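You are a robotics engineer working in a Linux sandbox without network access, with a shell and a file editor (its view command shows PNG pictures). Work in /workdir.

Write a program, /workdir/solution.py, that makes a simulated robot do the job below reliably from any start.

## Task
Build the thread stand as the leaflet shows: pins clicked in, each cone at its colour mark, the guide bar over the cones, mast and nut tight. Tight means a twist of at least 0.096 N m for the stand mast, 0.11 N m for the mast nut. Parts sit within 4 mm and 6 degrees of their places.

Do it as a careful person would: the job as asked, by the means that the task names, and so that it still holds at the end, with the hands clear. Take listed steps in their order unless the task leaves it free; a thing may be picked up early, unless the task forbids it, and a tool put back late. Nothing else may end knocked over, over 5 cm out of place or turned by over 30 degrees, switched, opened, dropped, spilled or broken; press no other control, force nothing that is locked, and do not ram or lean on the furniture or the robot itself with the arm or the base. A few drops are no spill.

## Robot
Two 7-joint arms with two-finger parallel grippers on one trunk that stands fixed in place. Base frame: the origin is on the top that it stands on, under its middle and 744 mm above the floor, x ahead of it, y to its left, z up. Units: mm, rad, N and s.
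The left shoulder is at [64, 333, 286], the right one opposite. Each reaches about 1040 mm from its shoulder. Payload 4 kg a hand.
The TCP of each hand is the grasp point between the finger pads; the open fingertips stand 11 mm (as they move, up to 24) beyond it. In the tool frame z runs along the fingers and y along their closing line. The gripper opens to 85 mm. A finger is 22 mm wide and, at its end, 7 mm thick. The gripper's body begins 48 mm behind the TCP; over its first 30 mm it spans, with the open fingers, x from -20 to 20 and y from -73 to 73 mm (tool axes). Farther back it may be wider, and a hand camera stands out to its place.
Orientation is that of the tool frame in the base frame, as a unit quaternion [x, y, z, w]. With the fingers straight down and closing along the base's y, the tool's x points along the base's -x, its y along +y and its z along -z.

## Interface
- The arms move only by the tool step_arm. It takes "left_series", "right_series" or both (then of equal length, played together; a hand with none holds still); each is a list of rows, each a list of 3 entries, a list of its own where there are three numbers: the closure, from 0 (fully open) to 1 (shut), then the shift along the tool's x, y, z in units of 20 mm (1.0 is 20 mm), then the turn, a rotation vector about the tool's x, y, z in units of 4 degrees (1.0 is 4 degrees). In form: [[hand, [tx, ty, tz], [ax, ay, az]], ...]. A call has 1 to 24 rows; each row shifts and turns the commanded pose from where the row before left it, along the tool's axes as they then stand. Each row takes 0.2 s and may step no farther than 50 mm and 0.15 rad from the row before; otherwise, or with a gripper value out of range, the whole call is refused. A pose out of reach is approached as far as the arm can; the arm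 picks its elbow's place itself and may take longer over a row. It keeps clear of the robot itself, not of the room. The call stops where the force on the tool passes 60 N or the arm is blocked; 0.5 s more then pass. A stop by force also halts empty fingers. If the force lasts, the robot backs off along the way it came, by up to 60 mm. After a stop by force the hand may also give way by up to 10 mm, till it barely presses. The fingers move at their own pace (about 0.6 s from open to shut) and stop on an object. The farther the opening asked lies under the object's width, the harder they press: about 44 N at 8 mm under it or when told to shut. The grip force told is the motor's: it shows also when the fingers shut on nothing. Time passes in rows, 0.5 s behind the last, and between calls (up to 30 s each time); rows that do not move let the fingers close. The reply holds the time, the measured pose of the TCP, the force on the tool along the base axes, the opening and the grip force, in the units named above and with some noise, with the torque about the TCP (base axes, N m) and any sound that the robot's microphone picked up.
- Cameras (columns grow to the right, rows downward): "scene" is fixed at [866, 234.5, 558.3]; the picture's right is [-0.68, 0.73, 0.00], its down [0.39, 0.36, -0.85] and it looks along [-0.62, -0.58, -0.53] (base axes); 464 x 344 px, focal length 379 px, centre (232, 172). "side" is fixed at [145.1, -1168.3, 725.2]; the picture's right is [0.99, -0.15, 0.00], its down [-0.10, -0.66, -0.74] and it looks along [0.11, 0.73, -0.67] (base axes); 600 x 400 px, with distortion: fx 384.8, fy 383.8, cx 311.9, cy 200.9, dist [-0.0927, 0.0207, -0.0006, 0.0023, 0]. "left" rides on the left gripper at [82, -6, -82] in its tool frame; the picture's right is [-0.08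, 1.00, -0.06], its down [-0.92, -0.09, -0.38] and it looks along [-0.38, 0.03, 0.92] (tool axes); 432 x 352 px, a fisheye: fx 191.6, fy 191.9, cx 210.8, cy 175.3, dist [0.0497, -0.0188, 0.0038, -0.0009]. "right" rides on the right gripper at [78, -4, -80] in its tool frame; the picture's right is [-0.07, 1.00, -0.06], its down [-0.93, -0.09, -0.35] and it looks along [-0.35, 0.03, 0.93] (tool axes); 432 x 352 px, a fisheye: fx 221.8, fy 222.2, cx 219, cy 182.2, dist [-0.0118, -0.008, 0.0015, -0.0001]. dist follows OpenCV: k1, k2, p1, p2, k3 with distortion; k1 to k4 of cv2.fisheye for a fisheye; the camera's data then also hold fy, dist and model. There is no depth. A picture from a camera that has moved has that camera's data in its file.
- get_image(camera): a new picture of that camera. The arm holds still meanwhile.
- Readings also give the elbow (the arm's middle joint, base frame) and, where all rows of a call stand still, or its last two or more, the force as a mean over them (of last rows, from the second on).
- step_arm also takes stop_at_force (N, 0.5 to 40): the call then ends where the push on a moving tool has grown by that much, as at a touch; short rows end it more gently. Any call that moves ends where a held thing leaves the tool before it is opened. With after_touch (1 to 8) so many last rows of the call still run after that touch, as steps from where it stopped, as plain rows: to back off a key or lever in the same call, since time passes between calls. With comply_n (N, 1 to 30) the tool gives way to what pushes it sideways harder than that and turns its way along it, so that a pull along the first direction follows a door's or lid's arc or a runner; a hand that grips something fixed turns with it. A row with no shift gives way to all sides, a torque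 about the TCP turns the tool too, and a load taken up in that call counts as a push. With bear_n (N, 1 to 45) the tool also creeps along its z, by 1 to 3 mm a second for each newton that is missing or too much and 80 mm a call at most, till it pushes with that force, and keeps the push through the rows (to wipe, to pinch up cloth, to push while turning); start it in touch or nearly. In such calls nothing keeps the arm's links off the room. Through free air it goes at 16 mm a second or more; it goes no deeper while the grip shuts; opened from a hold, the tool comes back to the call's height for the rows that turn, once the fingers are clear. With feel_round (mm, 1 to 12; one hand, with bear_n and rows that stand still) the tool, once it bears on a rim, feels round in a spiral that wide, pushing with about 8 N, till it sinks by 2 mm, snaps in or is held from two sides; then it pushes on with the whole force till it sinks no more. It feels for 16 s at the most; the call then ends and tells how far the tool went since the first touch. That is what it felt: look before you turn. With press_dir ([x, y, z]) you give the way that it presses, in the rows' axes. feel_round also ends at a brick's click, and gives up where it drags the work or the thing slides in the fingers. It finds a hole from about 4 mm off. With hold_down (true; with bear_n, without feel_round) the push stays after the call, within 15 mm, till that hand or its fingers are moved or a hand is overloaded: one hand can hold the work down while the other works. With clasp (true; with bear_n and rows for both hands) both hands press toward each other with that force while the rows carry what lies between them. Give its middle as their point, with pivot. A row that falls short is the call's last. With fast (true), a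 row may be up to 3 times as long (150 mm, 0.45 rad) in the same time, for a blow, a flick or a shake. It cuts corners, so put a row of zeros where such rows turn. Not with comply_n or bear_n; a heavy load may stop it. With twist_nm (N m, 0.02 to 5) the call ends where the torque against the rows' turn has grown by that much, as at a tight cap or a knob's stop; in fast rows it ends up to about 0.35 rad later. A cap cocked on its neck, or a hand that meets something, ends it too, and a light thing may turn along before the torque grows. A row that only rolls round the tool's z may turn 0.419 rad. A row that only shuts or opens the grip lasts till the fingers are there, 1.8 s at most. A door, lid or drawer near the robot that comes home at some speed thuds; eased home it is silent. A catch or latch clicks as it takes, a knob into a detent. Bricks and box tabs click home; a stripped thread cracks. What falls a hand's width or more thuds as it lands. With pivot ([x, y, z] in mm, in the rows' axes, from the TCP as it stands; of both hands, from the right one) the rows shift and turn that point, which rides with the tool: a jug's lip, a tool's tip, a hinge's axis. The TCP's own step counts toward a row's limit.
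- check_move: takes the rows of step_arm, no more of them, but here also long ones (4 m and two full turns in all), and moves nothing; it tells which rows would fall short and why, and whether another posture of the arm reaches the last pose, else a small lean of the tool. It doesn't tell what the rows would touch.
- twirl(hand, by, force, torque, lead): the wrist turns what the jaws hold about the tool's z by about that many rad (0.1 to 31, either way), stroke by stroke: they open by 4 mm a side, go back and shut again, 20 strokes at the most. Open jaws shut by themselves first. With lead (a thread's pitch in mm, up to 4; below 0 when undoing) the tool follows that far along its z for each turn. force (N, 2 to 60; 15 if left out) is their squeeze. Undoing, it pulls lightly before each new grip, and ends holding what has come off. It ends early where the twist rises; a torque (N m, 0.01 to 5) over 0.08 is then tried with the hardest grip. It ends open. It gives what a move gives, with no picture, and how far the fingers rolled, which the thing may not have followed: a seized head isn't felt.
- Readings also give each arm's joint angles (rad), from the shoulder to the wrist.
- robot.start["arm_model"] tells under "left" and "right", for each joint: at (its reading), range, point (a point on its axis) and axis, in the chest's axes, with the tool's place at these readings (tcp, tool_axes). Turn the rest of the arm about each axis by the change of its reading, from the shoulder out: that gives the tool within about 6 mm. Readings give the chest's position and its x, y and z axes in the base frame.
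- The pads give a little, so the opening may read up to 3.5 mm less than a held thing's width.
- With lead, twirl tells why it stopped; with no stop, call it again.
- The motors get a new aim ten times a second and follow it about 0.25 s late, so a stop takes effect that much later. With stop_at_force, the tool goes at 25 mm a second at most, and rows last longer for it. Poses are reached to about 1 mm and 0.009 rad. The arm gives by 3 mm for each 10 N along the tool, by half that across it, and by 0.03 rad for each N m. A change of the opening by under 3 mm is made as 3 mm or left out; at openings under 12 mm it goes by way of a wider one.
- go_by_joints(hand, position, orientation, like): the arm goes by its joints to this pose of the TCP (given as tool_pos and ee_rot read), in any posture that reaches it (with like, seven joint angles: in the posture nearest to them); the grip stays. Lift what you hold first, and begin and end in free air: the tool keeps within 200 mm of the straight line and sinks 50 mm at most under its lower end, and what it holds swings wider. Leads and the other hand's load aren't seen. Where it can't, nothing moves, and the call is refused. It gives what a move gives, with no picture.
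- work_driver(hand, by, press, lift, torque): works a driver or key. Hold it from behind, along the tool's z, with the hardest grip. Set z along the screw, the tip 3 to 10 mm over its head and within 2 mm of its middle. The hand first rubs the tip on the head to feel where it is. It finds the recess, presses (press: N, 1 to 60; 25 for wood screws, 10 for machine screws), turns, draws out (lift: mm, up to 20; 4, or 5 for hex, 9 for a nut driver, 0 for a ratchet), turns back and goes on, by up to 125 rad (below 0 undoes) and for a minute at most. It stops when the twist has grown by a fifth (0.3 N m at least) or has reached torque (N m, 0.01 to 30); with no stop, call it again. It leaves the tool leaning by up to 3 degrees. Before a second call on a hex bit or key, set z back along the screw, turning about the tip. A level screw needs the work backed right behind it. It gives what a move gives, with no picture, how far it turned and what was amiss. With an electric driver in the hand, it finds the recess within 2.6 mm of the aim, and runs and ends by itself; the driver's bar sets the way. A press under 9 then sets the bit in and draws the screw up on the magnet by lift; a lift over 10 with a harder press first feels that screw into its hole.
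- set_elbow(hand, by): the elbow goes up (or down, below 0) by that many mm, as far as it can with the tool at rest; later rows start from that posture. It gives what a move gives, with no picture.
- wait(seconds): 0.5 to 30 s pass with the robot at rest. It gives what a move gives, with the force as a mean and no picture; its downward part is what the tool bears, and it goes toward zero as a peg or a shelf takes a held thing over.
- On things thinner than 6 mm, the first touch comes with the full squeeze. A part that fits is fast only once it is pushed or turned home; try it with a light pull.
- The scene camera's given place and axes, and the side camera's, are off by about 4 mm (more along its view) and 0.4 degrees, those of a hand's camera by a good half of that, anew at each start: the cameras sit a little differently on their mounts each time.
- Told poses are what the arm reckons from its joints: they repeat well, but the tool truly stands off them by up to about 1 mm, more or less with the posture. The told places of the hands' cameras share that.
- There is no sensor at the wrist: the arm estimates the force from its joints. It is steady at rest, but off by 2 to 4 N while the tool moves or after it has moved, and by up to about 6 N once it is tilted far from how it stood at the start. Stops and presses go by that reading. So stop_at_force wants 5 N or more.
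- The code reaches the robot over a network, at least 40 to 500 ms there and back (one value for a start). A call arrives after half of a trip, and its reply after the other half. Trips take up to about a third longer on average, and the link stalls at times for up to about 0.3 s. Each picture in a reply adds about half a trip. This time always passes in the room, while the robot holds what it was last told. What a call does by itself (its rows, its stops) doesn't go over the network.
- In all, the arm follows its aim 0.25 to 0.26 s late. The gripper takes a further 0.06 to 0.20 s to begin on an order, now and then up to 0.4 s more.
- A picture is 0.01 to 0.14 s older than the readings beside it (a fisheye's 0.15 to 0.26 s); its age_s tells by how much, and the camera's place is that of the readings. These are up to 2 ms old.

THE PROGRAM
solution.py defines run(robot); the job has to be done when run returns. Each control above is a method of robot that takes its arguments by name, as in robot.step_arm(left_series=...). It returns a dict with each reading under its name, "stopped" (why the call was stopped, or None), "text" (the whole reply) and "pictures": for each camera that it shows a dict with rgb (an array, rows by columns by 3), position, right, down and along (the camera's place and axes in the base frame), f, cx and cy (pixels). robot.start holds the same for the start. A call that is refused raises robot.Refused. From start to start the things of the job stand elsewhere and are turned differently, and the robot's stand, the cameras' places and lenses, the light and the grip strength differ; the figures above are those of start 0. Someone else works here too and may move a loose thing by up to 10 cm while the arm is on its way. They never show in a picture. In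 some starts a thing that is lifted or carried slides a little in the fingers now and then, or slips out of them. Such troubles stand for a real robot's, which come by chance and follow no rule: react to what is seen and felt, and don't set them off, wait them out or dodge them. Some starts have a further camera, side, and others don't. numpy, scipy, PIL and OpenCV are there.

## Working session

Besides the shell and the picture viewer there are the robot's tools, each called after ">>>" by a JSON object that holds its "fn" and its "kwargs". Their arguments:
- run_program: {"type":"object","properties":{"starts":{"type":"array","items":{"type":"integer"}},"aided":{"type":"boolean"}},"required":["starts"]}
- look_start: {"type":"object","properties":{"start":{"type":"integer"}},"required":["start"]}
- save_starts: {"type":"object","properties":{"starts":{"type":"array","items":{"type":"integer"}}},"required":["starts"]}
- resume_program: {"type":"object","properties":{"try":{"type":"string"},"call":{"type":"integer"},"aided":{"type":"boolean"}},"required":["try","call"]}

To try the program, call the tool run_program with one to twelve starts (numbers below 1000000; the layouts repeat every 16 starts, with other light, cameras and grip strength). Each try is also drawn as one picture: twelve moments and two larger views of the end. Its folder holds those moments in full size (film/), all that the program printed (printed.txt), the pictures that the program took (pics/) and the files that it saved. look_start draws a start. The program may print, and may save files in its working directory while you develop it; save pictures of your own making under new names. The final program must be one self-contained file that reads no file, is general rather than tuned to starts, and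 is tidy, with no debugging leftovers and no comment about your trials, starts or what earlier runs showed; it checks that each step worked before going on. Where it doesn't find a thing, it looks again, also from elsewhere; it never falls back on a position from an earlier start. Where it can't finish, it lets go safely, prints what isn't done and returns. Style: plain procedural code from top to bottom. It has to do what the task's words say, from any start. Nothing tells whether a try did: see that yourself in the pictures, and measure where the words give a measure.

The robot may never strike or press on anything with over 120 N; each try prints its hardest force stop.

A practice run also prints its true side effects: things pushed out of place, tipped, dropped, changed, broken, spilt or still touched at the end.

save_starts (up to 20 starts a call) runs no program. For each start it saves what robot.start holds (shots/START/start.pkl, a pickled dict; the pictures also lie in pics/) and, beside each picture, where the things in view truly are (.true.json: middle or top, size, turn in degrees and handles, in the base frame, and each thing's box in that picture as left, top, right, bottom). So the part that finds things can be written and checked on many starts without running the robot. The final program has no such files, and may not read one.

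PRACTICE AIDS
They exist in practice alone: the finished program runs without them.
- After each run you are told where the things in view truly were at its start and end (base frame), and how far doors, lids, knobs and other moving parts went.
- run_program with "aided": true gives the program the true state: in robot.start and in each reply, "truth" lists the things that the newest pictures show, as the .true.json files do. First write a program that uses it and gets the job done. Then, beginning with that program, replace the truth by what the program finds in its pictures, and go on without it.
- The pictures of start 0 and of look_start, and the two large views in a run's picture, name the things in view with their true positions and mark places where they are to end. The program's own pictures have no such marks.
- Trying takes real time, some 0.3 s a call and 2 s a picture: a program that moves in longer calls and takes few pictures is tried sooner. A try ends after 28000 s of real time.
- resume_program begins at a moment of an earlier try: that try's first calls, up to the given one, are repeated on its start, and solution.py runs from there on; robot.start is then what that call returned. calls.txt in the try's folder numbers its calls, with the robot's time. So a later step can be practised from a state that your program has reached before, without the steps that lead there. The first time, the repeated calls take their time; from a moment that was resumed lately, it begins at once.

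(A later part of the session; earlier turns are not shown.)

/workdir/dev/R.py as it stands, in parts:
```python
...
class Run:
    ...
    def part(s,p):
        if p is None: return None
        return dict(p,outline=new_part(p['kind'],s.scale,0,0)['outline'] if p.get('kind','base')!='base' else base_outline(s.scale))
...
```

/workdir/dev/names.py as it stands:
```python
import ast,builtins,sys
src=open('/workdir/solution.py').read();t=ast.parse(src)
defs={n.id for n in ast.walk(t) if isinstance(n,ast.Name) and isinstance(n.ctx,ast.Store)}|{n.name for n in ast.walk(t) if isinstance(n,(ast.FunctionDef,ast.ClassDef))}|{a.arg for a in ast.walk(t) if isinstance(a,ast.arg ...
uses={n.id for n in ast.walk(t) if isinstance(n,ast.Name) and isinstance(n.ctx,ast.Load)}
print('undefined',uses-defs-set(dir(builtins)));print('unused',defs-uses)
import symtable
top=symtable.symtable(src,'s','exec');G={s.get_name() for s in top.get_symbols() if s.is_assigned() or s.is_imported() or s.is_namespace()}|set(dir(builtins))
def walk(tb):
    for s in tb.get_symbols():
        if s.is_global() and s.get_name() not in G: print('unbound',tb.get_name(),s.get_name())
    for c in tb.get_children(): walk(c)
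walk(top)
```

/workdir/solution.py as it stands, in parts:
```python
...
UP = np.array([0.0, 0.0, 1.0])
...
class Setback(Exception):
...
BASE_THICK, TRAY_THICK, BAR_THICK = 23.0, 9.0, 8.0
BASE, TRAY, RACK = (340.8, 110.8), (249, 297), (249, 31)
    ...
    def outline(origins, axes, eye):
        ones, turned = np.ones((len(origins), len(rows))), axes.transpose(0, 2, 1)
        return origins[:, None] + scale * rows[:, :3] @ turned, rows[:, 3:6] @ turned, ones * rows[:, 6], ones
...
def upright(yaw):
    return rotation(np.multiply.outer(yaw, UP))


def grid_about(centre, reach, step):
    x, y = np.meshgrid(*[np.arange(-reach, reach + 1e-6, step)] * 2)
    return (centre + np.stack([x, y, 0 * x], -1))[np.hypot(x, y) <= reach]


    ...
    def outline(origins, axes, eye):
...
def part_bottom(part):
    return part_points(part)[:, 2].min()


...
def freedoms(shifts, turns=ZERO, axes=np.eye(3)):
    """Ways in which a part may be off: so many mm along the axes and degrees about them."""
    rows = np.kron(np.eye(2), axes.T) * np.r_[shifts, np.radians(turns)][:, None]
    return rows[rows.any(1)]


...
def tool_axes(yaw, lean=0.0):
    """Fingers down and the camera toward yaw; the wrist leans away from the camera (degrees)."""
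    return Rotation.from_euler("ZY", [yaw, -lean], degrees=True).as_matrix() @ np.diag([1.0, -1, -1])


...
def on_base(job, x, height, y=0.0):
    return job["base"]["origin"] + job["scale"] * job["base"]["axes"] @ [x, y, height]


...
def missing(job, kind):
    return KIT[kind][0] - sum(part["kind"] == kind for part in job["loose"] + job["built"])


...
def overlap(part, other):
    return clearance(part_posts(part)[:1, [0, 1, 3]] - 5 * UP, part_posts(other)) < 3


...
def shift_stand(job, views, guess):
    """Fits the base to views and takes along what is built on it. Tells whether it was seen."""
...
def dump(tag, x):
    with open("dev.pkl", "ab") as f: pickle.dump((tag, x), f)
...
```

View /workdir/runs/030_start86/film.png

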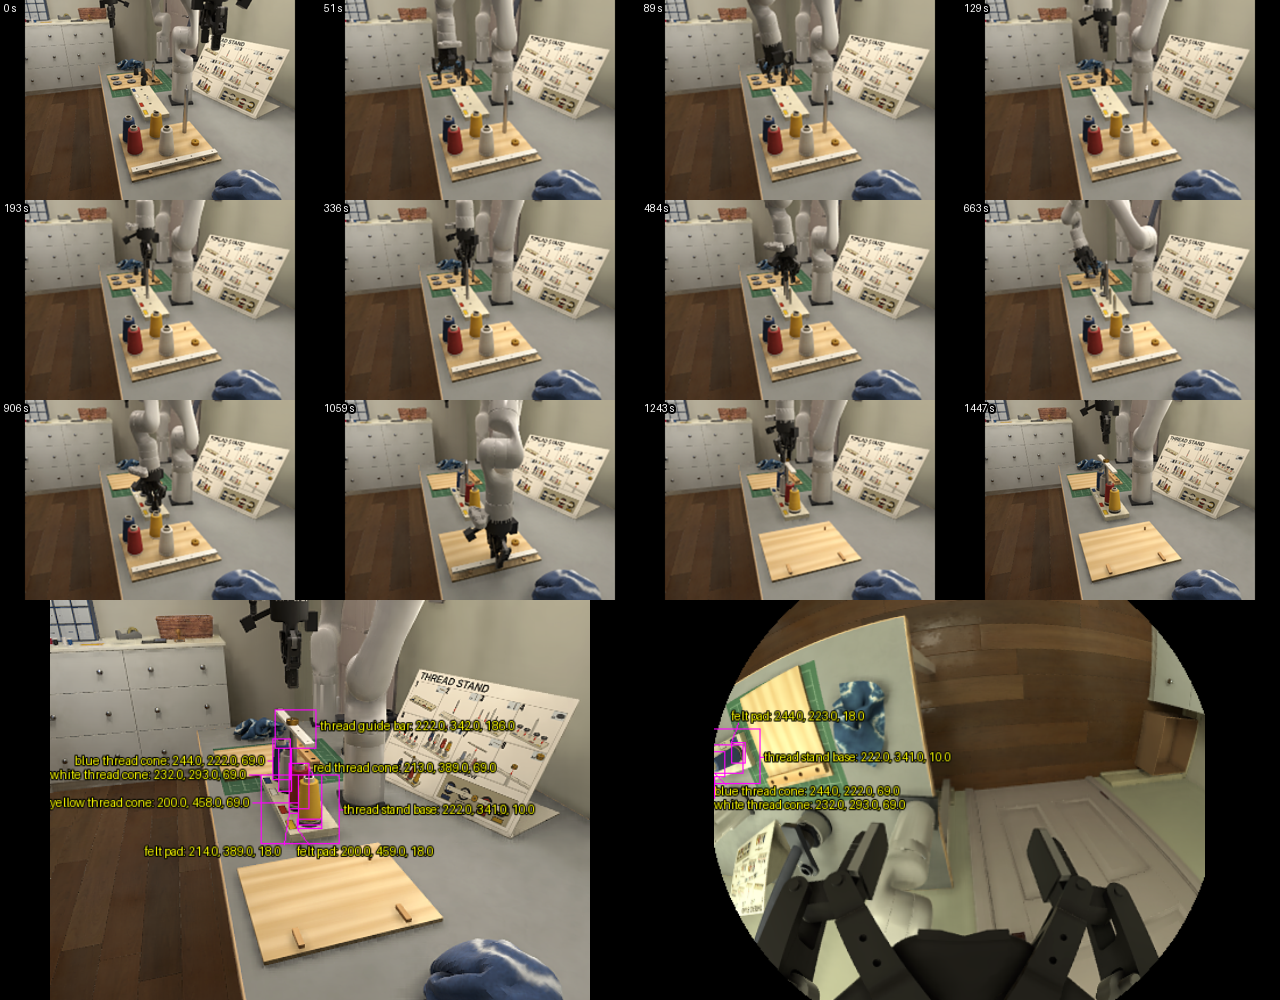

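```bash
cd /workdir; grep -n "stopped" runs/030_start86/log.txt | grep -v TOUCH | cut -c1-300; echo; for d in runs/030*; do echo $d; grep "fingers rolled" $d/log.txt | sed 's/.*fingers rolled: //' | cut -c1-60 | awk '{printf "%s/%s%s ", $1, $3, ($0 ~ /twist/ ? "T" : "")} END {print ""}'; done
```

```text
192:   . 372.7 l [222.2, 341.1, 187.7] F [1.1, -0.5, 1.4] g 22.8 0.0 q [ 0.  -0.2  0.1  2.5  0.   0.9 -0.4] fingers rolled: 1.623 strokes: 4 stopped: the twist at the wrist rose to the torque asked for
247:   . 421.8 l [233.3, 292.1, 111.5] F [2.0, -1.0, 0.4] g 0.0 23.8 q [ 0.2  0.2 -0.   2.5  0.1  0.6  0.2] heard: snap stopped in row 1 (left hand): the force on the tool passed its limit at 60 N (the readings are from after the stop)
365:   . 533.9 l [243.0, 223.2, 111.2] F [1.7, -1.5, 1.9] g 0.0 23.8 q [ 0.5  0.2 -0.   2.5  0.   0.5 -0. ] heard: snap stopped in row 1 (left hand): the force on the tool passed its limit at 60 N (the readings are from after the stop)
590:   . 748.1 l [233.6, 449.7, 138.1] F [0.9, -2.1, 0.9] g 47.2 2.7 q [-0.6  0.2 -0.   2.4  0.   0.8  0.1] stopped (left hand): the held thing left the tool
591:SETBACK the arm was stopped on its way
1038:   . 1206.9 l [222.3, 340.7, 217.9] F [-0.5, 2.1, 0.3] g 25.2 28.9 q [-0.1 -0.2 -0.   2.4  0.   1.  -0.1] the left tool went since the first touch: [-0.2, -0.7, -1.4] stopped in row 2 (left hand): it sank and bears again, or is held from two sides
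1100:   . 1440.4 l [222.7, 341.2, 217.3] F [-0.2, -0.8, 0.7] g 38.4 0.0 q [ 0.2 -0.3  0.2  2.4  0.1  1.  -0.1] fingers rolled: 1.222 strokes: 3 stopped: the twist at the wrist rose to the torque asked for

runs/030_start84
5.201/3 5.201/3 5.201/3 5.201/3 5.201/3 3.683/5T 5.201/3 5.201/3 5.201/3 5.201/3 5.201/3 5.201/3 5.201/3 1.047/3T 
runs/030_start85
5.201/3 5.201/3 5.201/3 5.201/3 0.035/2T 5.201/3 5.201/3 5.201/3 5.201/3 5.201/3 5.201/3 2.129/3T 
runs/030_start86
5.201/3 5.201/3 5.201/3 5.201/3 1.623/4T 5.201/3 5.201/3 5.201/3 5.201/3 5.201/3 5.201/3 1.222/3T 
runs/030_start87
5.201/3 5.201/3 5.201/3 5.201/3 3.526/3T 5.201/2 5.201/2 5.201/2 5.201/2 5.201/2 5.201/2 5.201/2 5.201/2 0.733/2T 
runs/030_start88
5.201/3 5.201/3 5.201/3 5.201/3 5.201/3 0.733/2T 5.201/3 5.201/3 5.201/3 5.201/3 5.201/3 5.201/3 4.067/4T 
runs/030_start89
5.201/2 5.201/2 5.201/2 5.201/2 5.201/2 3.735/3T 5.201/2 5.201/2 5.201/2 5.201/2 5.201/2 5.201/2 5.201/2 5.201/2 0.209/2T 
runs/030_start90
5.201/3 5.201/3 5.201/3 4.695/5T 5.201/3 5.201/3 5.201/3 5.201/3 5.201/3 5.201/3 0.192/2T 
runs/030_start91
5.201/2 5.201/2 5.201/2 5.201/2 3.718/3T 5.201/2 5.201/2 5.201/2 5.201/2 5.201/2 5.201/2 5.201/2 1.239/3T 
runs/030_start92
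5.201/3 5.201/3 5.201/3 5.201/3 5.201/3 3.7/4T 5.201/3 5.201/3 5.201/3 5.201/3 5.201/3 5.201/3 5.201/3 5.201/3 2.827/4T 
runs/030_start93
5.201/3 5.201/3 5.201/3 5.201/3 4.555/5T 5.201/3 5.201/3 5.201/3 5.201/3 5.201/3 5.201/3 2.862/3T 
runs/030_start94
5.201/2 5.201/2 5.201/2 5.201/2 5.201/2 1.658/3T 5.201/2 5.201/2 5.201/2 5.201/2 5.201/2 5.201/2 5.201/2 5.201/2 2.077/3T 
runs/030_start95
5.201/3 5.201/3 5.201/3 5.201/3 4.136/4T 5.201/4 5.201/4 5.201/4 5.201/4 5.201/4 5.201/4 5.201/4 4.643/5T 
```

```bash
cd /workdir; sed -n 240,249p runs/030_start86/log.txt | cut -c1-150; cat > dev/final.sh <<'EOF'
cd /workdir && cat src/[0-6]*.py | grep -v "# DEV" | sed 's/except (Setback, job\["arm"\]\["robot"\].Refused) as why:/except (Setback, job["arm"]["robot"].Refused):/' > solution.py && python -m py_compile solution.py && rm -rf __pycache__
EOF
sh dev/final.sh; python dev/names.py; wc solution.py; awk 'length > 120 {print FILENAME": "FNR": "length}' src/[0-6]*.py | wc -l; awk 'length > 120 {print FNR": "$0}' solution.py
```

```text
   . 414.8 l [234.7, 291.9, 122.7] F [1.7, -1.4, 0.3] g 0.0 27.7 q [ 0.2  0.2 -0.   2.5  0.1  0.7  0.2]
   . 415.7 l [233.9, 291.4, 120.8] F [2.0, -1.3, 0.0] g 0.0 27.2 q [ 0.2  0.2 -0.   2.5  0.1  0.6  0.2]
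   . 416.7 l [234.3, 291.1, 119.0] F [2.4, -1.5, 2.4] g 0.0 23.9 q [ 0.2  0.2 -0.   2.5  0.1  0.6  0.2]
   . 417.7 l [235.0, 291.6, 117.3] F [2.9, -1.7, 4.8] g 0.0 24.1 q [ 0.2  0.2 -0.   2.5  0.1  0.6  0.2]
   . 418.7 l [234.2, 290.6, 116.5] F [3.2, -1.2, 8.9] g 0.0 24.1 q [ 0.2  0.2 -0.   2.5  0.1  0.6  0.2]
   . 419.7 l [234.9, 291.4, 115.3] F [2.9, -0.8, 14.5] g 0.0 23.6 q [ 0.2  0.2 -0.   2.5  0.1  0.6  0.2]
   . 420.6 l [234.3, 291.4, 114.5] F [3.1, -0.7, 18.5] g 0.0 24.7 q [ 0.2  0.2 -0.   2.5  0.1  0.6  0.2]
   . 421.8 l [233.3, 292.1, 111.5] F [2.0, -1.0, 0.4] g 0.0 23.8 q [ 0.2  0.2 -0.   2.5  0.1  0.6  0.2] heard: snap stopped in row 1 (left hand): the 
pressed 8.0 [-0.8   0.68 -0.27] 1 0.1
   . 422.8 l [234.2, 291.1, 114.1] F [2.1, 0.1, 0.1] g 0.0 27.4 q [ 0.2  0.2 -0.   2.5  0.1  0.6  0.2]
undefined set()
unused {None, 'run', '_'}
 1664 10773 82107 solution.py
25
281:         points, tangents, shade, weight = (item[0] for item in outline(np.zeros((1, 3)), upright([yaw]) @ axes, 1e4 * UP))
310: LYING = {kind: rotation([0, np.radians(tilt), 0]) for kind, tilt in (("mast", 90), ("pin", 90), ("holder", 96), ("cone", 95))}
361:         spine = [(0, 0, z, r) for z, r in sorted([*zip(levels, np.interp(levels, heights, radii)), *zip(heights, radii)])]
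859:         cost = sum(15 * np.exp(-np.square(axes - other).sum()) + 10 * (axes[:, 1] @ other[:, 1]) ** 8 for other in tried)
877:                 plan = {"cost": limit, "part": part, "pose": (place, axes), "opening": opening, "goal": goal, "to_seat": True}
921:     rated = [(np.mean([min(room(third + axes @ shift, posts + [0, 0, 0, 99]), 20) for third in np.array_split(points, 3)])
925:     turned = [(abs(lean) / 2, axes @ tool_axes(yaw, lean)) for yaw in range(0, 360, 90 if lies else 30) for lean in range(-24, 25, 8)]
926:     options = [(cost + abs(side), top + side * axes[:, 1] - tool @ [-11 * np.sign(round(tool[2, 0], 3)), 0, tip_reach(0)], tool)
1118:     guesses = likeliest(views, {"outline": tray_outline(scale, has_rack)}, grid_about(zone["centre"], 110, 4.0)[:, None],
1139:     zone = {"centre": centre, "views": [dict(view, edges=None, slopes=None) for view in views], "posts": [], "holes": []}
1148:             if missing(job, kind) and part["score"] > least + 0.05 and not any(overlap(part, other) for other in job["loose"]):
1159:             for i in strongest(spots, black, 15, count) for axes in (turns[turns[:, 2, 2] > 0.5], turns[turns[:, 2, 2] < 0.5])]
1223:     rough = by_score(refine(views, part_turned(guess, tilt), freedoms([5, 5, 5], [6, 6, 6]), (8, 6, 4), 0.5 * len(views))
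1240:     if part_bottom(part) < on_base(job, 0, -BASE_THICK - 8)[2] or max(abs(x) - BASE[0] / 2, abs(y) - BASE[1] / 2, z) < 0:
1252:         views = [without(view, job["loose"] + job["built"]) for view in (close_views(job, guesses[0], 3) + far_views)[:4]]
1297:     new = refine([without(view, hiding) for view in views], guess, freedoms([4, 4, 0], [0, 0, 1.5]), (8, 5, 3, 2, 2), 0.15)
1313:             shift_stand(job, views, dict(base, origin=at_height(found["origin"], base["origin"][2]), axes=found["axes"]))
```

```bash
cd /workdir; cp solution.py /tmp/before.py; cat > /tmp/wrap.py <<'EOF'
import glob, ast
R = [
('''(item[0] for item in outline(np.zeros((1, 3)), upright([yaw]) @ axes, 1e4 * UP))''',
 '''(
            item[0] for item in outline(np.zeros((1, 3)), upright([yaw]) @ axes, 1e4 * UP))'''),
('''np.radians(tilt), 0]) for kind, tilt in (''', '''np.radians(tilt), 0])
         for kind, tilt in ('''),
('''spine = [(0, 0, z, r) for z, r in sorted(''', '''spine = [(0, 0, z, r)
                 for z, r in sorted('''),
(''' ** 8 for other in tried)''', ''' ** 8
                   for other in tried)'''),
('''"goal": goal, "to_seat": True}''', '''"goal": goal,
                        "to_seat": True}'''),
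('''[0, 0, 0, 99]), 20) for third in''', '''[0, 0, 0, 99]), 20)
                       for third in'''),
('''axes @ tool_axes(yaw, lean)) for yaw in range(0, 360, 90 if''', '''axes @ tool_axes(yaw, lean))
              for yaw in range(0, 360, 90 if'''),
('''options = [(cost + abs(side), top + side''', '''options = [(cost + abs(side),
                top + side'''),
('''has_rack)}, grid_about(zone["centre"], 110, 4.0)[:, None],''', '''has_rack)},
                        grid_about(zone["centre"], 110, 4.0)[:, None],'''),
('''for view in views], "posts": [], "holes": []}''', '''for view in views],
            "posts": [], "holes": []}'''),
('''if missing(job, kind) and part["score"] > least + 0.05 and not any(overlap(part, other) for other in job["loose"]):''',
 '''if (missing(job, kind) and part["score"] > least + 0.05
                    and not any(overlap(part, other) for other in job["loose"])):'''),
('''15, count) for axes in (turns''', '''15, count)
            for axes in (turns'''),
('''freedoms([5, 5, 5], [6, 6, 6]), (8, 6, 4), 0.5 * len(views))''', '''freedoms([5, 5, 5], [6, 6, 6]),
                            (8, 6, 4), 0.5 * len(views))'''),
('''if part_bottom(part) < on_base(job, 0, -BASE_THICK - 8)[2] or max(abs(x) - BASE[0] / 2, abs(y) - BASE[1] / 2, z) < 0:''',
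 '''if (part_bottom(part) < on_base(job, 0, -BASE_THICK - 8)[2]
            or max(abs(x) - BASE[0] / 2, abs(y) - BASE[1] / 2, z) < 0):'''),
('''job["built"]) for view in (close_views''', '''job["built"])
                 for view in (close_views'''),
('''[0, 0, 1.5]), (8, 5, 3, 2, 2), 0.15)''', '''[0, 0, 1.5]),
                 (8, 5, 3, 2, 2), 0.15)'''),
('''shift_stand(job, views, dict(base, origin''', '''shift_stand(job, views,
                        dict(base, origin'''),
]
files = {f: open(f).read() for f in sorted(glob.glob("src/[0-6]*.py"))}
for a, b in R:
    assert sum(t.count(a) for t in files.values()) == 1, a
    files = {f: t.replace(a, b) for f, t in files.items()}
for f, t in files.items(): open(f, "w").write(t)
EOF
python /tmp/wrap.py && sh dev/final.sh && python - <<'EOF'
import ast
a, b = (ast.parse(open(f).read()) for f in ("/tmp/before.py", "/workdir/solution.py"))
print("same ast", ast.dump(a) == ast.dump(b))
for fn in b.body:
    if isinstance(fn, ast.FunctionDef):
        st = {n.id for n in ast.walk(fn) if isinstance(n, ast.Name) and isinstance(n.ctx, ast.Store)} | {n.arg for n in ast.walk(fn) if isinstance(n, ast.arg)}
        ld = {n.id for n in ast.walk(fn) if isinstance(n, ast.Name) and isinstance(n.ctx, ast.Load)}
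        if st - ld - {"_"}: print(fn.name, st - ld - {"_"})
EOF
awk 'length > 120 {print FNR": "$0}' solution.py; grep -n "open(\|pickle\|DEV\|log(\|truth\|print(" solution.py; grep -n "^#\|  #" solution.py
```

```text
same ast True
flat_outline {'eye'}
measure_base {'eye'}
1637:            print(f"Setback with the {kind}: {why}")
1675:        print("The thread stand is built.")
1677:        print(f"Not done: {why}. Still to fit: {', '.join(kind for kind, _ in left)}.")
45:# ---------------------------------------------------------------- pictures
198:# ---------------------------------------------------------------- the parts' outlines
297:# Sections of the round parts from foot to top: (radius, height, weight of the circle there, its
298:# shade, weight of the side that follows). The last circle of a hollow part is its bore.
461:# ---------------------------------------------------------------- the arm's reach and outline
591:# ---------------------------------------------------------------- moving
660:# ---------------------------------------------------------------- ways through the room
779:# ---------------------------------------------------------------- grips
781:# Per kind: the height of the fingertips' middle over its foot and its width there, for a part
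782:# that stands and for one that lies. The fingers stay higher where the floor is in their way.
785:# Per kind: the height of its foot over the base where it meets its mate, where the hand lets go
786:# of it at the lowest, and where it is home.
789:# Per kind: how much higher and how many degrees aslant it may be let go, to slide down its pin.
792:# The bar creeps round a little under the turning nut, so it is laid so many degrees the other way.
794:# What is taken off the posts where the fingers have to go close.
948:# ---------------------------------------------------------------- finding things
950:# Per kind: how many there are and the least score of a real one.
953:# The heights of the table, the trays and the base's top, and how far a part may stand above home.
956:# The radius that is searched from one set of views, and how often all is searched in vain at most.
959:# The opening that keeps the fingers out of the camera's way.
961:# The ways in which the bar may be turned on the mast.
1375:# ---------------------------------------------------------------- the job
1379:# The twists asked, round by round; all are over what counts as tight. The mast gets more than the
1380:# nut, so that it does not turn on with the nut. Fingers that slip come to the lower ones.
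```

```bash
cd /workdir; cp solution.py final_031.py
```

```text
(no output)
```

>>> {"fn": "run_program", "kwargs": {"starts": [96,97,98,99,100,101,102,103,104,105,106,107]}}

```text
start 96: the program ran to its end; ended at 1233 s after 738 calls; force stops 0; side effects: none; picture: runs/031_start96/film.png
truly, at the start (base frame, mm): thread stand base middle [199.0, -378.0, 15.0], turned 79.0 degrees; felt pad middle [210.0, -756.0, 9.0], turned -97.0 degrees; cone holder middle [114.0, -791.0, 25.0], turned -56.0 degrees; blue thread cone middle [389.0, -156.0, 53.0], turned 165.0 degrees; felt pad middle [221.0, -670.0, 9.0], turned -97.0 degrees; cone holder middle [124.0, -735.0, 25.0], turned 39.0 degrees; white thread cone middle [397.0, -74.0, 53.0], turned 42.0 degrees; felt pad middle [292.0, -766.0, 9.0], turned -97.0 degrees; cone holder middle [148.0, -660.0, 25.0], turned -100.0 degrees; red thread cone middle [323.0, -15.0, 53.0], turned 61.0 degrees; felt pad middle [303.0, -681.0, 9.0], turned -97.0 degrees; cone holder middle [132.0, -599.0, 25.0], turned 152.0 degrees; yellow thread cone middle [305.0, -147.0, 53.0], turned -117.0 degrees; thread guide bar middle [333.0, 40.0, 16.0], turned 171.0 degrees; spool pin middle [68.0, -787.0, 51.0], turned 146.0 degrees; spool pin middle [76.0, -726.0, 51.0], turned 17.0 degrees
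truly, at the end (base frame, mm): thread stand base middle [199.0, -378.0, 15.0], turned 79.0 degrees; felt pad middle [222.0, -258.0, 23.0], turned -16.0 degrees; cone holder middle [222.0, -258.0, 47.0], turned -22.0 degrees; blue thread cone middle [175.0, -499.0, 75.0], turned 79.0 degrees; felt pad middle [189.0, -427.0, 23.0], turned -109.0 degrees; cone holder middle [175.0, -499.0, 47.0], turned 26.0 degrees; white thread cone middle [189.0, -426.0, 75.0], turned -44.0 degrees; felt pad middle [175.0, -499.0, 23.0], turned -92.0 degrees; cone holder middle [189.0, -427.0, 47.0], turned -80.0 degrees; red thread cone middle [208.0, -330.0, 75.0], turned 50.0 degrees; felt pad middle [209.0, -329.0, 23.0], turned 12.0 degrees; cone holder middle [208.0, -330.0, 47.0], turned -159.0 degrees; yellow thread cone middle [223.0, -258.0, 75.0], turned -113.0 degrees; thread guide bar middle [199.0, -378.0, 195.0], turned 82.0 degrees; spool pin middle [175.0, -499.0, 49.0], turned -165.0 degrees; spool pin middle [189.0, -427.0, 49.0], turned 65.0 degrees
The thread stand is built.

start 97: the program ran to its end; ended at 1380 s after 756 calls; force stops 0; side effects: none; picture: runs/031_start97/film.png
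truly, at the start (base frame, mm): thread stand base middle [223.0, -400.0, 13.0], turned 86.0 degrees; felt pad middle [271.0, -756.0, 7.0], turned -90.0 degrees; cone holder middle [202.0, -794.0, 24.0], turned -68.0 degrees; blue thread cone middle [363.0, -108.0, 52.0], turned 142.0 degrees; felt pad middle [270.0, -667.0, 7.0], turned -90.0 degrees; cone holder middle [191.0, -716.0, 24.0], turned 67.0 degrees; white thread cone middle [366.0, -17.0, 52.0], turned 10.0 degrees; felt pad middle [355.0, -755.0, 7.0], turned -90.0 degrees; cone holder middle [199.0, -668.0, 24.0], turned 148.0 degrees; red thread cone middle [272.0, -49.0, 52.0], turned 10.0 degrees; felt pad middle [355.0, -667.0, 7.0], turned -90.0 degrees; cone holder middle [193.0, -607.0, 24.0], turned 75.0 degrees; yellow thread cone middle [285.0, -139.0, 52.0], turned 44.0 degrees; thread guide bar middle [244.0, 27.0, 15.0], turned -167.0 degrees; spool pin middle [153.0, -805.0, 50.0], turned -179.0 degrees; spool pin middle [132.0, -744.0, 50.0], turned 0.0 degrees
truly, at the end (base frame, mm): thread stand base middle [223.0, -400.0, 13.0], turned 86.0 degrees; felt pad middle [233.0, -275.0, 21.0], turned -62.0 degrees; cone holder middle [220.0, -451.0, 46.0], turned -41.0 degrees; blue thread cone middle [214.0, -525.0, 75.0], turned 63.0 degrees; felt pad middle [214.0, -526.0, 21.0], turned -87.0 degrees; cone holder middle [232.0, -276.0, 46.0], turned 134.0 degrees; white thread cone middle [219.0, -450.0, 75.0], turned -84.0 degrees; felt pad middle [226.0, -349.0, 21.0], turned 21.0 degrees; cone holder middle [214.0, -525.0, 46.0], turned 173.0 degrees; red thread cone middle [227.0, -350.0, 75.0], turned -9.0 degrees; felt pad middle [219.0, -451.0, 21.0], turned -87.0 degrees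; cone holder middle [226.0, -349.0, 46.0], turned -168.0 degrees; yellow thread cone middle [232.0, -276.0, 75.0], turned 16.0 degrees; thread guide bar middle [224.0, -401.0, 197.0], turned 82.0 degrees; spool pin middle [227.0, -349.0, 48.0], turned -79.0 degrees; spool pin middle [232.0, -275.0, 48.0], turned 86.0 degrees
Setback with the cone: the cone is not where it was
The thread stand is built.

start 98: the program ran to its end; ended at 1268 s after 735 calls; force stops 0; side effects: none; picture: runs/031_start98/film.png
truly, at the start (base frame, mm): thread stand base middle [187.0, -379.0, 12.0], turned 85.0 degrees; felt pad middle [224.0, -755.0, 6.0], turned -97.0 degrees; cone holder middle [169.0, -802.0, 22.0], turned -99.0 degrees; blue thread cone middle [325.0, -149.0, 50.0], turned -99.0 degrees; felt pad middle [235.0, -669.0, 6.0], turned -97.0 degrees; cone holder middle [145.0, -738.0, 22.0], turned 75.0 degrees; white thread cone middle [252.0, -46.0, 50.0], turned -53.0 degrees; felt pad middle [306.0, -765.0, 6.0], turned -97.0 degrees; cone holder middle [161.0, -662.0, 22.0], turned 12.0 degrees; red thread cone middle [319.0, -51.0, 50.0], turned -175.0 degrees; felt pad middle [317.0, -679.0, 6.0], turned -97.0 degrees; cone holder middle [142.0, -615.0, 22.0], turned 103.0 degrees; yellow thread cone middle [247.0, -121.0, 50.0], turned 164.0 degrees; thread guide bar middle [265.0, 44.0, 14.0], turned -8.0 degrees; spool pin middle [110.0, -792.0, 48.0], turned -118.0 degrees; spool pin middle [111.0, -724.0, 48.0], turned 146.0 degrees
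truly, at the end (base frame, mm): thread stand base middle [187.0, -379.0, 12.0], turned 85.0 degrees; felt pad middle [199.0, -256.0, 20.0], turned -63.0 degrees; cone holder middle [191.0, -329.0, 44.0], turned 17.0 degrees; blue thread cone middle [175.0, -502.0, 72.0], turned -180.0 degrees; felt pad middle [182.0, -429.0, 20.0], turned -103.0 degrees; cone holder middle [176.0, -502.0, 44.0], turned 63.0 degrees; white thread cone middle [182.0, -429.0, 72.0], turned -133.0 degrees; felt pad middle [176.0, -502.0, 20.0], turned -56.0 degrees; cone holder middle [183.0, -429.0, 44.0], turned 32.0 degrees; red thread cone middle [192.0, -329.0, 72.0], turned 180.0 degrees; felt pad middle [192.0, -329.0, 20.0], turned 18.0 degrees; cone holder middle [199.0, -256.0, 44.0], turned 138.0 degrees; yellow thread cone middle [199.0, -257.0, 72.0], turned 144.0 degrees; thread guide bar middle [188.0, -379.0, 193.0], turned -93.0 degrees; spool pin middle [192.0, -329.0, 46.0], turned -2.0 degrees; spool pin middle [199.0, -257.0, 46.0], turned -114.0 degrees
Setback with the pad: the pad slid in the fingers
The thread stand is built.

start 99: the program ran to its end; ended at 1424 s after 754 calls; force stops 0; side effects: none; picture: runs/031_start99/film.png
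truly, at the start (base frame, mm): thread stand base middle [213.0, -370.0, 12.0], turned 78.0 degrees; felt pad middle [206.0, -754.0, 6.0], turned -97.0 degrees; cone holder middle [101.0, -798.0, 22.0], turned -152.0 degrees; blue thread cone middle [373.0, -178.0, 49.0], turned -104.0 degrees; felt pad middle [217.0, -669.0, 6.0], turned -97.0 degrees; cone holder middle [127.0, -729.0, 22.0], turned -68.0 degrees; white thread cone middle [360.0, -62.0, 49.0], turned 66.0 degrees; felt pad middle [287.0, -764.0, 6.0], turned -97.0 degrees; cone holder middle [116.0, -677.0, 22.0], turned -124.0 degrees; red thread cone middle [275.0, -162.0, 49.0], turned -118.0 degrees; felt pad middle [298.0, -679.0, 6.0], turned -97.0 degrees; cone holder middle [127.0, -613.0, 22.0], turned 143.0 degrees; yellow thread cone middle [297.0, -69.0, 49.0], turned 61.0 degrees; thread guide bar middle [291.0, 4.0, 13.0], turned -5.0 degrees; spool pin middle [66.0, -785.0, 47.0], turned 21.0 degrees; spool pin middle [74.0, -725.0, 47.0], turned -98.0 degrees
truly, at the end (base frame, mm): thread stand base middle [213.0, -370.0, 12.0], turned 78.0 degrees; felt pad middle [223.0, -322.0, 19.0], turned 17.0 degrees; cone holder middle [188.0, -489.0, 43.0], turned 157.0 degrees; blue thread cone middle [188.0, -489.0, 71.0], turned -179.0 degrees; felt pad middle [238.0, -251.0, 19.0], turned -19.0 degrees; cone holder middle [202.0, -417.0, 43.0], turned -65.0 degrees; white thread cone middle [202.0, -418.0, 71.0], turned -35.0 degrees; felt pad middle [202.0, -417.0, 19.0], turned -98.0 degrees; cone holder middle [237.0, -251.0, 43.0], turned -95.0 degrees; red thread cone middle [222.0, -322.0, 71.0], turned -130.0 degrees; felt pad middle [188.0, -488.0, 19.0], turned -103.0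 degrees; cone holder middle [222.0, -322.0, 43.0], turned -170.0 degrees; yellow thread cone middle [237.0, -250.0, 71.0], turned 50.0 degrees; thread guide bar middle [212.0, -370.0, 190.0], turned -102.0 degrees; spool pin middle [238.0, -251.0, 45.0], turned 128.0 degrees; spool pin middle [202.0, -418.0, 45.0], turned -51.0 degrees
Setback with the cone: the cone is not where it was
The thread stand is built.

start 100: the program ran to its end; ended at 1813 s after 859 calls; force stops 0; side effects: none; picture: runs/031_start100/film.png
truly, at the start (base frame, mm): thread stand base middle [197.0, 309.0, 16.0], turned 98.0 degrees; felt pad middle [289.0, -53.0, 11.0], turned -80.0 degrees; cone holder middle [254.0, -105.0, 26.0], turned -92.0 degrees; blue thread cone middle [272.0, 536.0, 53.0], turned -169.0 degrees; felt pad middle [274.0, 30.0, 11.0], turned -80.0 degrees; cone holder middle [236.0, -37.0, 26.0], turned 111.0 degrees; white thread cone middle [205.0, 621.0, 53.0], turned -174.0 degrees; felt pad middle [368.0, -39.0, 11.0], turned -80.0 degrees; cone holder middle [212.0, 17.0, 26.0], turned 28.0 degrees; red thread cone middle [282.0, 601.0, 53.0], turned -21.0 degrees; felt pad middle [353.0, 44.0, 11.0], turned -80.0 degrees; cone holder middle [210.0, 63.0, 26.0], turned -86.0 degrees; yellow thread cone middle [212.0, 552.0, 53.0], turned -140.0 degrees; thread guide bar middle [191.0, 696.0, 18.0], turned -4.0 degrees; spool pin middle [167.0, -124.0, 51.0], turned -143.0 degrees; spool pin middle [156.0, -65.0, 51.0], turned 30.0 degrees
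truly, at the end (base frame, mm): thread stand base middle [197.0, 309.0, 16.0], turned 98.0 degrees; felt pad middle [180.0, 427.0, 24.0], turned -45.0 degrees; cone holder middle [190.0, 356.0, 48.0], turned 33.0 degrees; blue thread cone middle [216.0, 190.0, 75.0], turned 140.0 degrees; felt pad middle [215.0, 190.0, 24.0], turned -109.0 degrees; cone holder middle [204.0, 261.0, 48.0], turned 135.0 degrees; white thread cone middle [204.0, 262.0, 75.0], turned 67.0 degrees; felt pad middle [190.0, 357.0, 24.0], turned 98.0 degrees; cone holder middle [180.0, 427.0, 48.0], turned 126.0 degrees; red thread cone middle [191.0, 356.0, 75.0], turned -16.0 degrees; felt pad middle [204.0, 261.0, 24.0], turned 0.0 degrees; cone holder middle [215.0, 190.0, 48.0], turned -59.0 degrees; yellow thread cone middle [179.0, 427.0, 75.0], turned -1.0 degrees; thread guide bar middle [197.0, 308.0, 192.0], turned -80.0 degrees; spool pin middle [190.0, 357.0, 49.0], turned -31.0 degrees; spool pin middle [205.0, 260.0, 49.0], turned 68.0 degrees
Setback with the pad: the pad is not in the fingers
Setback with the pad: the pad is not in the fingers
Setback with the cone: the cone slid in the fingers
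Setback with the cone: the cone is not in the fingers
The thread stand is built.

start 101: the program ran to its end; ended at 1174 s after 718 calls; force stops 0; side effects: none; picture: runs/031_start101/film.png
truly, at the start (base frame, mm): thread stand base middle [201.0, -376.0, 11.0], turned 80.0 degrees; felt pad middle [172.0, -735.0, 5.0], turned -103.0 degrees; cone holder middle [83.0, -754.0, 21.0], turned 179.0 degrees; blue thread cone middle [295.0, -118.0, 49.0], turned 78.0 degrees; felt pad middle [192.0, -649.0, 5.0], turned -103.0 degrees; cone holder middle [104.0, -714.0, 21.0], turned -93.0 degrees; white thread cone middle [313.0, -8.0, 49.0], turned 97.0 degrees; felt pad middle [255.0, -754.0, 5.0], turned -103.0 degrees; cone holder middle [127.0, -632.0, 21.0], turned -59.0 degrees; red thread cone middle [408.0, -38.0, 49.0], turned 13.0 degrees; felt pad middle [274.0, -668.0, 5.0], turned -103.0 degrees; cone holder middle [121.0, -579.0, 21.0], turned 179.0 degrees; yellow thread cone middle [375.0, -125.0, 49.0], turned -47.0 degrees; thread guide bar middle [342.0, 49.0, 12.0], turned 159.0 degrees; spool pin middle [6.0, -742.0, 47.0], turned 179.0 degrees; spool pin middle [62.0, -685.0, 47.0], turned 147.0 degrees
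truly, at the end (base frame, mm): thread stand base middle [201.0, -376.0, 11.0], turned 80.0 degrees; felt pad middle [222.0, -252.0, 19.0], turned -5.0 degrees; cone holder middle [222.0, -253.0, 44.0], turned -115.0 degrees; blue thread cone middle [179.0, -499.0, 72.0], turned -21.0 degrees; felt pad middle [178.0, -500.0, 19.0], turned -98.0 degrees; cone holder middle [179.0, -500.0, 44.0], turned -59.0 degrees; white thread cone middle [192.0, -426.0, 72.0], turned -3.0 degrees; felt pad middle [210.0, -326.0, 19.0], turned -9.0 degrees; cone holder middle [192.0, -426.0, 44.0], turned -33.0 degrees; red thread cone middle [209.0, -327.0, 72.0], turned 3.0 degrees; felt pad middle [191.0, -427.0, 19.0], turned -96.0 degrees; cone holder middle [209.0, -326.0, 44.0], turned -85.0 degrees; yellow thread cone middle [222.0, -252.0, 72.0], turned -56.0 degrees; thread guide bar middle [200.0, -377.0, 195.0], turned 81.0 degrees; spool pin middle [222.0, -252.0, 45.0], turned -72.0 degrees; spool pin middle [192.0, -426.0, 45.0], turned -178.0 degrees
The thread stand is built.

start 102: the program ran to its end; ended at 1410 s after 721 calls; force stops 0; side effects: none; picture: runs/031_start102/film.png
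truly, at the start (base frame, mm): thread stand base middle [222.0, 341.0, 10.0], turned 100.0 degrees; felt pad middle [311.0, -3.0, 4.0], turned -78.0 degrees; cone holder middle [264.0, -43.0, 20.0], turned 11.0 degrees; blue thread cone middle [303.0, 633.0, 47.0], turned 46.0 degrees; felt pad middle [293.0, 80.0, 4.0], turned -78.0 degrees; cone holder middle [222.0, -19.0, 20.0], turned -145.0 degrees; white thread cone middle [188.0, 710.0, 47.0], turned -64.0 degrees; felt pad middle [390.0, 14.0, 4.0], turned -78.0 degrees; cone holder middle [214.0, 63.0, 20.0], turned -28.0 degrees; red thread cone middle [287.0, 696.0, 47.0], turned 101.0 degrees; felt pad middle [372.0, 97.0, 4.0], turned -78.0 degrees; cone holder middle [228.0, 128.0, 20.0], turned -175.0 degrees; yellow thread cone middle [210.0, 617.0, 47.0], turned 110.0 degrees; thread guide bar middle [167.0, 768.0, 11.0], turned -169.0 degrees; spool pin middle [210.0, -72.0, 45.0], turned -53.0 degrees; spool pin middle [157.0, -16.0, 45.0], turned -149.0 degrees
truly, at the end (base frame, mm): thread stand base middle [222.0, 341.0, 10.0], turned 100.0 degrees; felt pad middle [200.0, 459.0, 18.0], turned 56.0 degrees; cone holder middle [231.0, 293.0, 41.0], turned 32.0 degrees; blue thread cone middle [244.0, 222.0, 69.0], turned -33.0 degrees; felt pad middle [213.0, 389.0, 18.0], turned 33.0 degrees; cone holder middle [200.0, 459.0, 41.0], turned -117.0 degrees; white thread cone middle [232.0, 293.0, 69.0], turned -175.0 degrees; felt pad middle [231.0, 293.0, 18.0], turned -74.0 degrees; cone holder middle [244.0, 222.0, 41.0], turned -54.0 degrees; red thread cone middle [213.0, 388.0, 69.0], turned 95.0 degrees; felt pad middle [244.0, 223.0, 18.0], turned -83.0 degrees; cone holder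 middle [213.0, 389.0, 41.0], turned -75.0 degrees; yellow thread cone middle [200.0, 460.0, 69.0], turned 105.0 degrees; thread guide bar middle [222.0, 341.0, 186.0], turned 101.0 degrees; spool pin middle [200.0, 459.0, 43.0], turned 58.0 degrees; spool pin middle [231.0, 293.0, 43.0], turned -93.0 degrees
The thread stand is built.

start 103: the program ran to its end; ended at 1358 s after 823 calls; force stops 0; side effects: none; picture: runs/031_start103/film.png
truly, at the start (base frame, mm): thread stand base middle [248.0, 299.0, 10.0], turned 96.0 degrees; felt pad middle [339.0, -41.0, 4.0], turned -76.0 degrees; cone holder middle [272.0, -89.0, 20.0], turned 79.0 degrees; blue thread cone middle [263.0, 557.0, 48.0], turned -77.0 degrees; felt pad middle [318.0, 43.0, 4.0], turned -76.0 degrees; cone holder middle [274.0, -38.0, 20.0], turned 103.0 degrees; white thread cone middle [246.0, 629.0, 48.0], turned -119.0 degrees; felt pad middle [419.0, -21.0, 4.0], turned -76.0 degrees; cone holder middle [240.0, -6.0, 20.0], turned 85.0 degrees; red thread cone middle [168.0, 539.0, 48.0], turned -74.0 degrees; felt pad middle [398.0, 63.0, 4.0], turned -76.0 degrees; cone holder middle [246.0, 87.0, 20.0], turned 154.0 degrees; yellow thread cone middle [142.0, 600.0, 48.0], turned 99.0 degrees; thread guide bar middle [122.0, 683.0, 9.0], turned 1.0 degrees; spool pin middle [220.0, -121.0, 45.0], turned 140.0 degrees; spool pin middle [205.0, -62.0, 45.0], turned 23.0 degrees
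truly, at the end (base frame, mm): thread stand base middle [248.0, 299.0, 10.0], turned 96.0 degrees; felt pad middle [235.0, 422.0, 18.0], turned -18.0 degrees; cone holder middle [262.0, 178.0, 42.0], turned 120.0 degrees; blue thread cone middle [262.0, 178.0, 70.0], turned -160.0 degrees; felt pad middle [262.0, 177.0, 18.0], turned -69.0 degrees; cone holder middle [254.0, 250.0, 42.0], turned 117.0 degrees; white thread cone middle [254.0, 250.0, 70.0], turned 142.0 degrees; felt pad middle [254.0, 250.0, 18.0], turned -70.0 degrees; cone holder middle [235.0, 421.0, 42.0], turned 106.0 degrees; red thread cone middle [242.0, 349.0, 70.0], turned -30.0 degrees; felt pad middle [242.0, 349.0, 18.0], turned 8.0 degrees; cone holder middle [243.0, 348.0, 42.0], turned -95.0 degrees; yellow thread cone middle [235.0, 421.0, 70.0], turned 60.0 degrees; thread guide bar middle [249.0, 299.0, 189.0], turned -85.0 degrees; spool pin middle [262.0, 178.0, 43.0], turned 178.0 degrees; spool pin middle [235.0, 421.0, 43.0], turned 120.0 degrees
Setback with the cone: the cone is not where it was
The thread stand is built.

start 104: the program ran to its end; ended at 1742 s after 912 calls; force stops 0; side effects: none; picture: runs/031_start104/film.png
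truly, at the start (base frame, mm): thread stand base middle [214.0, 307.0, 17.0], turned 102.0 degrees; felt pad middle [340.0, -28.0, 11.0], turned -78.0 degrees; cone holder middle [260.0, -95.0, 27.0], turned -52.0 degrees; blue thread cone middle [263.0, 695.0, 56.0], turned 101.0 degrees; felt pad middle [322.0, 59.0, 11.0], turned -78.0 degrees; cone holder middle [233.0, -31.0, 27.0], turned -83.0 degrees; white thread cone middle [203.0, 530.0, 56.0], turned 44.0 degrees; felt pad middle [422.0, -11.0, 11.0], turned -78.0 degrees; cone holder middle [243.0, 20.0, 27.0], turned 80.0 degrees; red thread cone middle [166.0, 650.0, 56.0], turned 95.0 degrees; felt pad middle [405.0, 76.0, 11.0], turned -78.0 degrees; cone holder middle [230.0, 75.0, 27.0], turned -21.0 degrees; yellow thread cone middle [272.0, 587.0, 56.0], turned 48.0 degrees; thread guide bar middle [143.0, 713.0, 19.0], turned 19.0 degrees; spool pin middle [213.0, -105.0, 53.0], turned -132.0 degrees; spool pin middle [201.0, -43.0, 53.0], turned -62.0 degrees
truly, at the end (base frame, mm): thread stand base middle [214.0, 307.0, 17.0], turned 102.0 degrees; felt pad middle [188.0, 430.0, 25.0], turned 3.0 degrees; cone holder middle [224.0, 257.0, 50.0], turned -87.0 degrees; blue thread cone middle [240.0, 186.0, 79.0], turned 8.0 degrees; felt pad middle [203.0, 357.0, 25.0], turned 23.0 degrees; cone holder middle [187.0, 429.0, 50.0], turned -64.0 degrees; white thread cone middle [224.0, 258.0, 79.0], turned -48.0 degrees; felt pad middle [225.0, 256.0, 25.0], turned -66.0 degrees; cone holder middle [241.0, 185.0, 50.0], turned 179.0 degrees; red thread cone middle [203.0, 356.0, 79.0], turned 78.0 degrees; felt pad middle [241.0, 184.0, 25.0], turned -86.0 degrees; cone holder middle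 [203.0, 356.0, 50.0], turned 80.0 degrees; yellow thread cone middle [186.0, 429.0, 79.0], turned 45.0 degrees; thread guide bar middle [215.0, 306.0, 201.0], turned -78.0 degrees; spool pin middle [225.0, 257.0, 52.0], turned -90.0 degrees; spool pin middle [241.0, 184.0, 52.0], turned -19.0 degrees
Setback with the pin: the pin is not in the fingers
Setback with the nut: the nut is not where it was
Setback with the nut: the nut is not in the fingers
Setback with the nut: the nut is not in the fingers
Setback with the nut: the nut is not in the fingers
The thread stand is built.

start 105: the program ran to its end; ended at 1430 s after 864 calls; force stops 1, the hardest at 60 N; side effects: none; picture: runs/031_start105/film.png
truly, at the start (base frame, mm): thread stand base middle [303.0, -620.0, 9.0], turned 85.0 degrees; felt pad middle [380.0, -956.0, 3.0], turned -87.0 degrees; cone holder middle [320.0, -1001.0, 19.0], turned 78.0 degrees; blue thread cone middle [427.0, -249.0, 46.0], turned 50.0 degrees; felt pad middle [375.0, -872.0, 3.0], turned -87.0 degrees; cone holder middle [283.0, -951.0, 19.0], turned -69.0 degrees; white thread cone middle [439.0, -313.0, 46.0], turned 97.0 degrees; felt pad middle [459.0, -951.0, 3.0], turned -87.0 degrees; cone holder middle [292.0, -896.0, 19.0], turned 160.0 degrees; red thread cone middle [364.0, -306.0, 46.0], turned -146.0 degrees; felt pad middle [455.0, -868.0, 3.0], turned -87.0 degrees; cone holder middle [314.0, -828.0, 19.0], turned 139.0 degrees; yellow thread cone middle [338.0, -228.0, 46.0], turned -24.0 degrees; thread guide bar middle [345.0, -155.0, 10.0], turned 170.0 degrees; spool pin middle [271.0, -1018.0, 43.0], turned 55.0 degrees; spool pin middle [247.0, -951.0, 43.0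], turned 40.0 degrees
truly, at the end (base frame, mm): thread stand base middle [303.0, -620.0, 9.0], turned 85.0 degrees; felt pad middle [315.0, -501.0, 16.0], turned -33.0 degrees; cone holder middle [307.0, -572.0, 40.0], turned 107.0 degrees; blue thread cone middle [293.0, -738.0, 67.0], turned -30.0 degrees; felt pad middle [292.0, -739.0, 16.0], turned -107.0 degrees; cone holder middle [314.0, -501.0, 40.0], turned -29.0 degrees; white thread cone middle [300.0, -668.0, 67.0], turned 62.0 degrees; felt pad middle [299.0, -668.0, 16.0], turned 6.0 degrees; cone holder middle [293.0, -738.0, 40.0], turned -115.0 degrees; red thread cone middle [308.0, -571.0, 67.0], turned 133.0 degrees; felt pad middle [308.0, -572.0, 16.0], turned -92.0 degrees; cone holder middle [300.0, -667.0, 40.0], turned 152.0 degrees; yellow thread cone middle [315.0, -501.0, 67.0], turned -89.0 degrees; thread guide bar middle [303.0, -620.0, 183.0], turned 85.0 degrees; spool pin middle [299.0, -668.0, 41.0], turned 115.0 degrees; spool pin middle [315.0, -501.0, 41.0], turned 78.0 degrees
Setback with the pin: the pin slid in the fingers
Setback with the pin: the pin is not on its seat
The thread stand is built.

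start 106: the program ran to its end; ended at 1645 s after 890 calls; force stops 0; side effects: none; picture: runs/031_start106/film.png
truly, at the start (base frame, mm): thread stand base middle [207.0, -474.0, 15.0], turned 92.0 degrees; felt pad middle [241.0, -817.0, 10.0], turned -89.0 degrees; cone holder middle [159.0, -881.0, 25.0], turned 89.0 degrees; blue thread cone middle [290.0, -92.0, 52.0], turned -159.0 degrees; felt pad middle [240.0, -733.0, 10.0], turned -89.0 degrees; cone holder middle [165.0, -814.0, 25.0], turned 6.0 degrees; white thread cone middle [221.0, -183.0, 52.0], turned 89.0 degrees; felt pad middle [321.0, -815.0, 10.0], turned -89.0 degrees; cone holder middle [174.0, -755.0, 25.0], turned 41.0 degrees; red thread cone middle [320.0, -182.0, 52.0], turned 53.0 degrees; felt pad middle [319.0, -732.0, 10.0], turned -89.0 degrees; cone holder middle [187.0, -688.0, 25.0], turned -86.0 degrees; yellow thread cone middle [229.0, -96.0, 52.0], turned 163.0 degrees; thread guide bar middle [230.0, -35.0, 16.0], turned 11.0 degrees; spool pin middle [111.0, -866.0, 49.0], turned 57.0 degrees; spool pin middle [110.0, -807.0, 49.0], turned 143.0 degrees
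truly, at the end (base frame, mm): thread stand base middle [207.0, -474.0, 15.0], turned 92.0 degrees; felt pad middle [206.0, -427.0, 22.0], turned 41.0 degrees; cone holder middle [203.0, -356.0, 46.0], turned 114.0 degrees; blue thread cone middle [210.0, -593.0, 73.0], turned 93.0 degrees; felt pad middle [203.0, -356.0, 22.0], turned 10.0 degrees; cone holder middle [211.0, -592.0, 46.0], turned -25.0 degrees; white thread cone middle [208.0, -522.0, 73.0], turned -34.0 degrees; felt pad middle [208.0, -523.0, 22.0], turned -1.0 degrees; cone holder middle [208.0, -522.0, 46.0], turned 70.0 degrees; red thread cone middle [206.0, -426.0, 73.0], turned 69.0 degrees; felt pad middle [211.0, -593.0, 22.0], turned -96.0 degrees; cone holder middle [206.0, -427.0, 46.0], turned 32.0 degrees; yellow thread cone middle [203.0, -356.0, 73.0], turned 135.0 degrees; thread guide bar middle [207.0, -474.0, 189.0], turned -88.0 degrees; spool pin middle [208.0, -522.0, 47.0], turned -167.0 degrees; spool pin middle [206.0, -426.0, 47.0], turned -97.0 degrees
Setback with the pad: the pad is not in the fingers
Setback with the pad: the pad is not in the fingers
Setback with the holder: the holder is not in the fingers
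Setback with the cone: the cone is not in the fingers
The thread stand is built.

start 107: the program ran to its end; ended at 1216 s after 737 calls; force stops 0; side effects: none; picture: runs/031_start107/film.png
truly, at the start (base frame, mm): thread stand base middle [217.0, -393.0, 15.0], turned 85.0 degrees; felt pad middle [246.0, -750.0, 9.0], turned -92.0 degrees; cone holder middle [148.0, -779.0, 25.0], turned -16.0 degrees; blue thread cone middle [382.0, -90.0, 53.0], turned 135.0 degrees; felt pad middle [249.0, -663.0, 9.0], turned -92.0 degrees; cone holder middle [188.0, -745.0, 25.0], turned -113.0 degrees; white thread cone middle [376.0, -19.0, 53.0], turned 150.0 degrees; felt pad middle [330.0, -753.0, 9.0], turned -92.0 degrees; cone holder middle [150.0, -684.0, 25.0], turned -130.0 degrees; red thread cone middle [275.0, -138.0, 53.0], turned 150.0 degrees; felt pad middle [332.0, -666.0, 9.0], turned -92.0 degrees; cone holder middle [198.0, -600.0, 25.0], turned 76.0 degrees; yellow thread cone middle [277.0, -16.0, 53.0], turned -106.0 degrees; thread guide bar middle [271.0, 47.0, 16.0], turned -3.0 degrees; spool pin middle [108.0, -796.0, 51.0], turned 131.0 degrees; spool pin middle [109.0, -734.0, 51.0], turned -57.0 degrees
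truly, at the end (base frame, mm): thread stand base middle [217.0, -393.0, 15.0], turned 85.0 degrees; felt pad middle [228.0, -270.0, 23.0], turned -15.0 degrees; cone holder middle [206.0, -517.0, 47.0], turned -72.0 degrees; blue thread cone middle [206.0, -516.0, 75.0], turned 56.0 degrees; felt pad middle [222.0, -343.0, 23.0], turned 22.0 degrees; cone holder middle [222.0, -343.0, 47.0], turned 31.0 degrees; white thread cone middle [212.0, -443.0, 75.0], turned 56.0 degrees; felt pad middle [213.0, -444.0, 23.0], turned -87.0 degrees; cone holder middle [227.0, -270.0, 47.0], turned -105.0 degrees; red thread cone middle [222.0, -343.0, 75.0], turned 145.0 degrees; felt pad middle [205.0, -517.0, 23.0], turned -97.0 degrees; cone holder middle [212.0, -444.0, 47.0], turned 86.0 degrees; yellow thread cone middle [228.0, -270.0, 75.0], turned -141.0 degrees; thread guide bar middle [217.0, -394.0, 197.0], turned -92.0 degrees; spool pin middle [212.0, -444.0, 49.0], turned 171.0 degrees; spool pin middle [228.0, -270.0, 49.0], turned 58.0 degrees
The thread stand is built.
```

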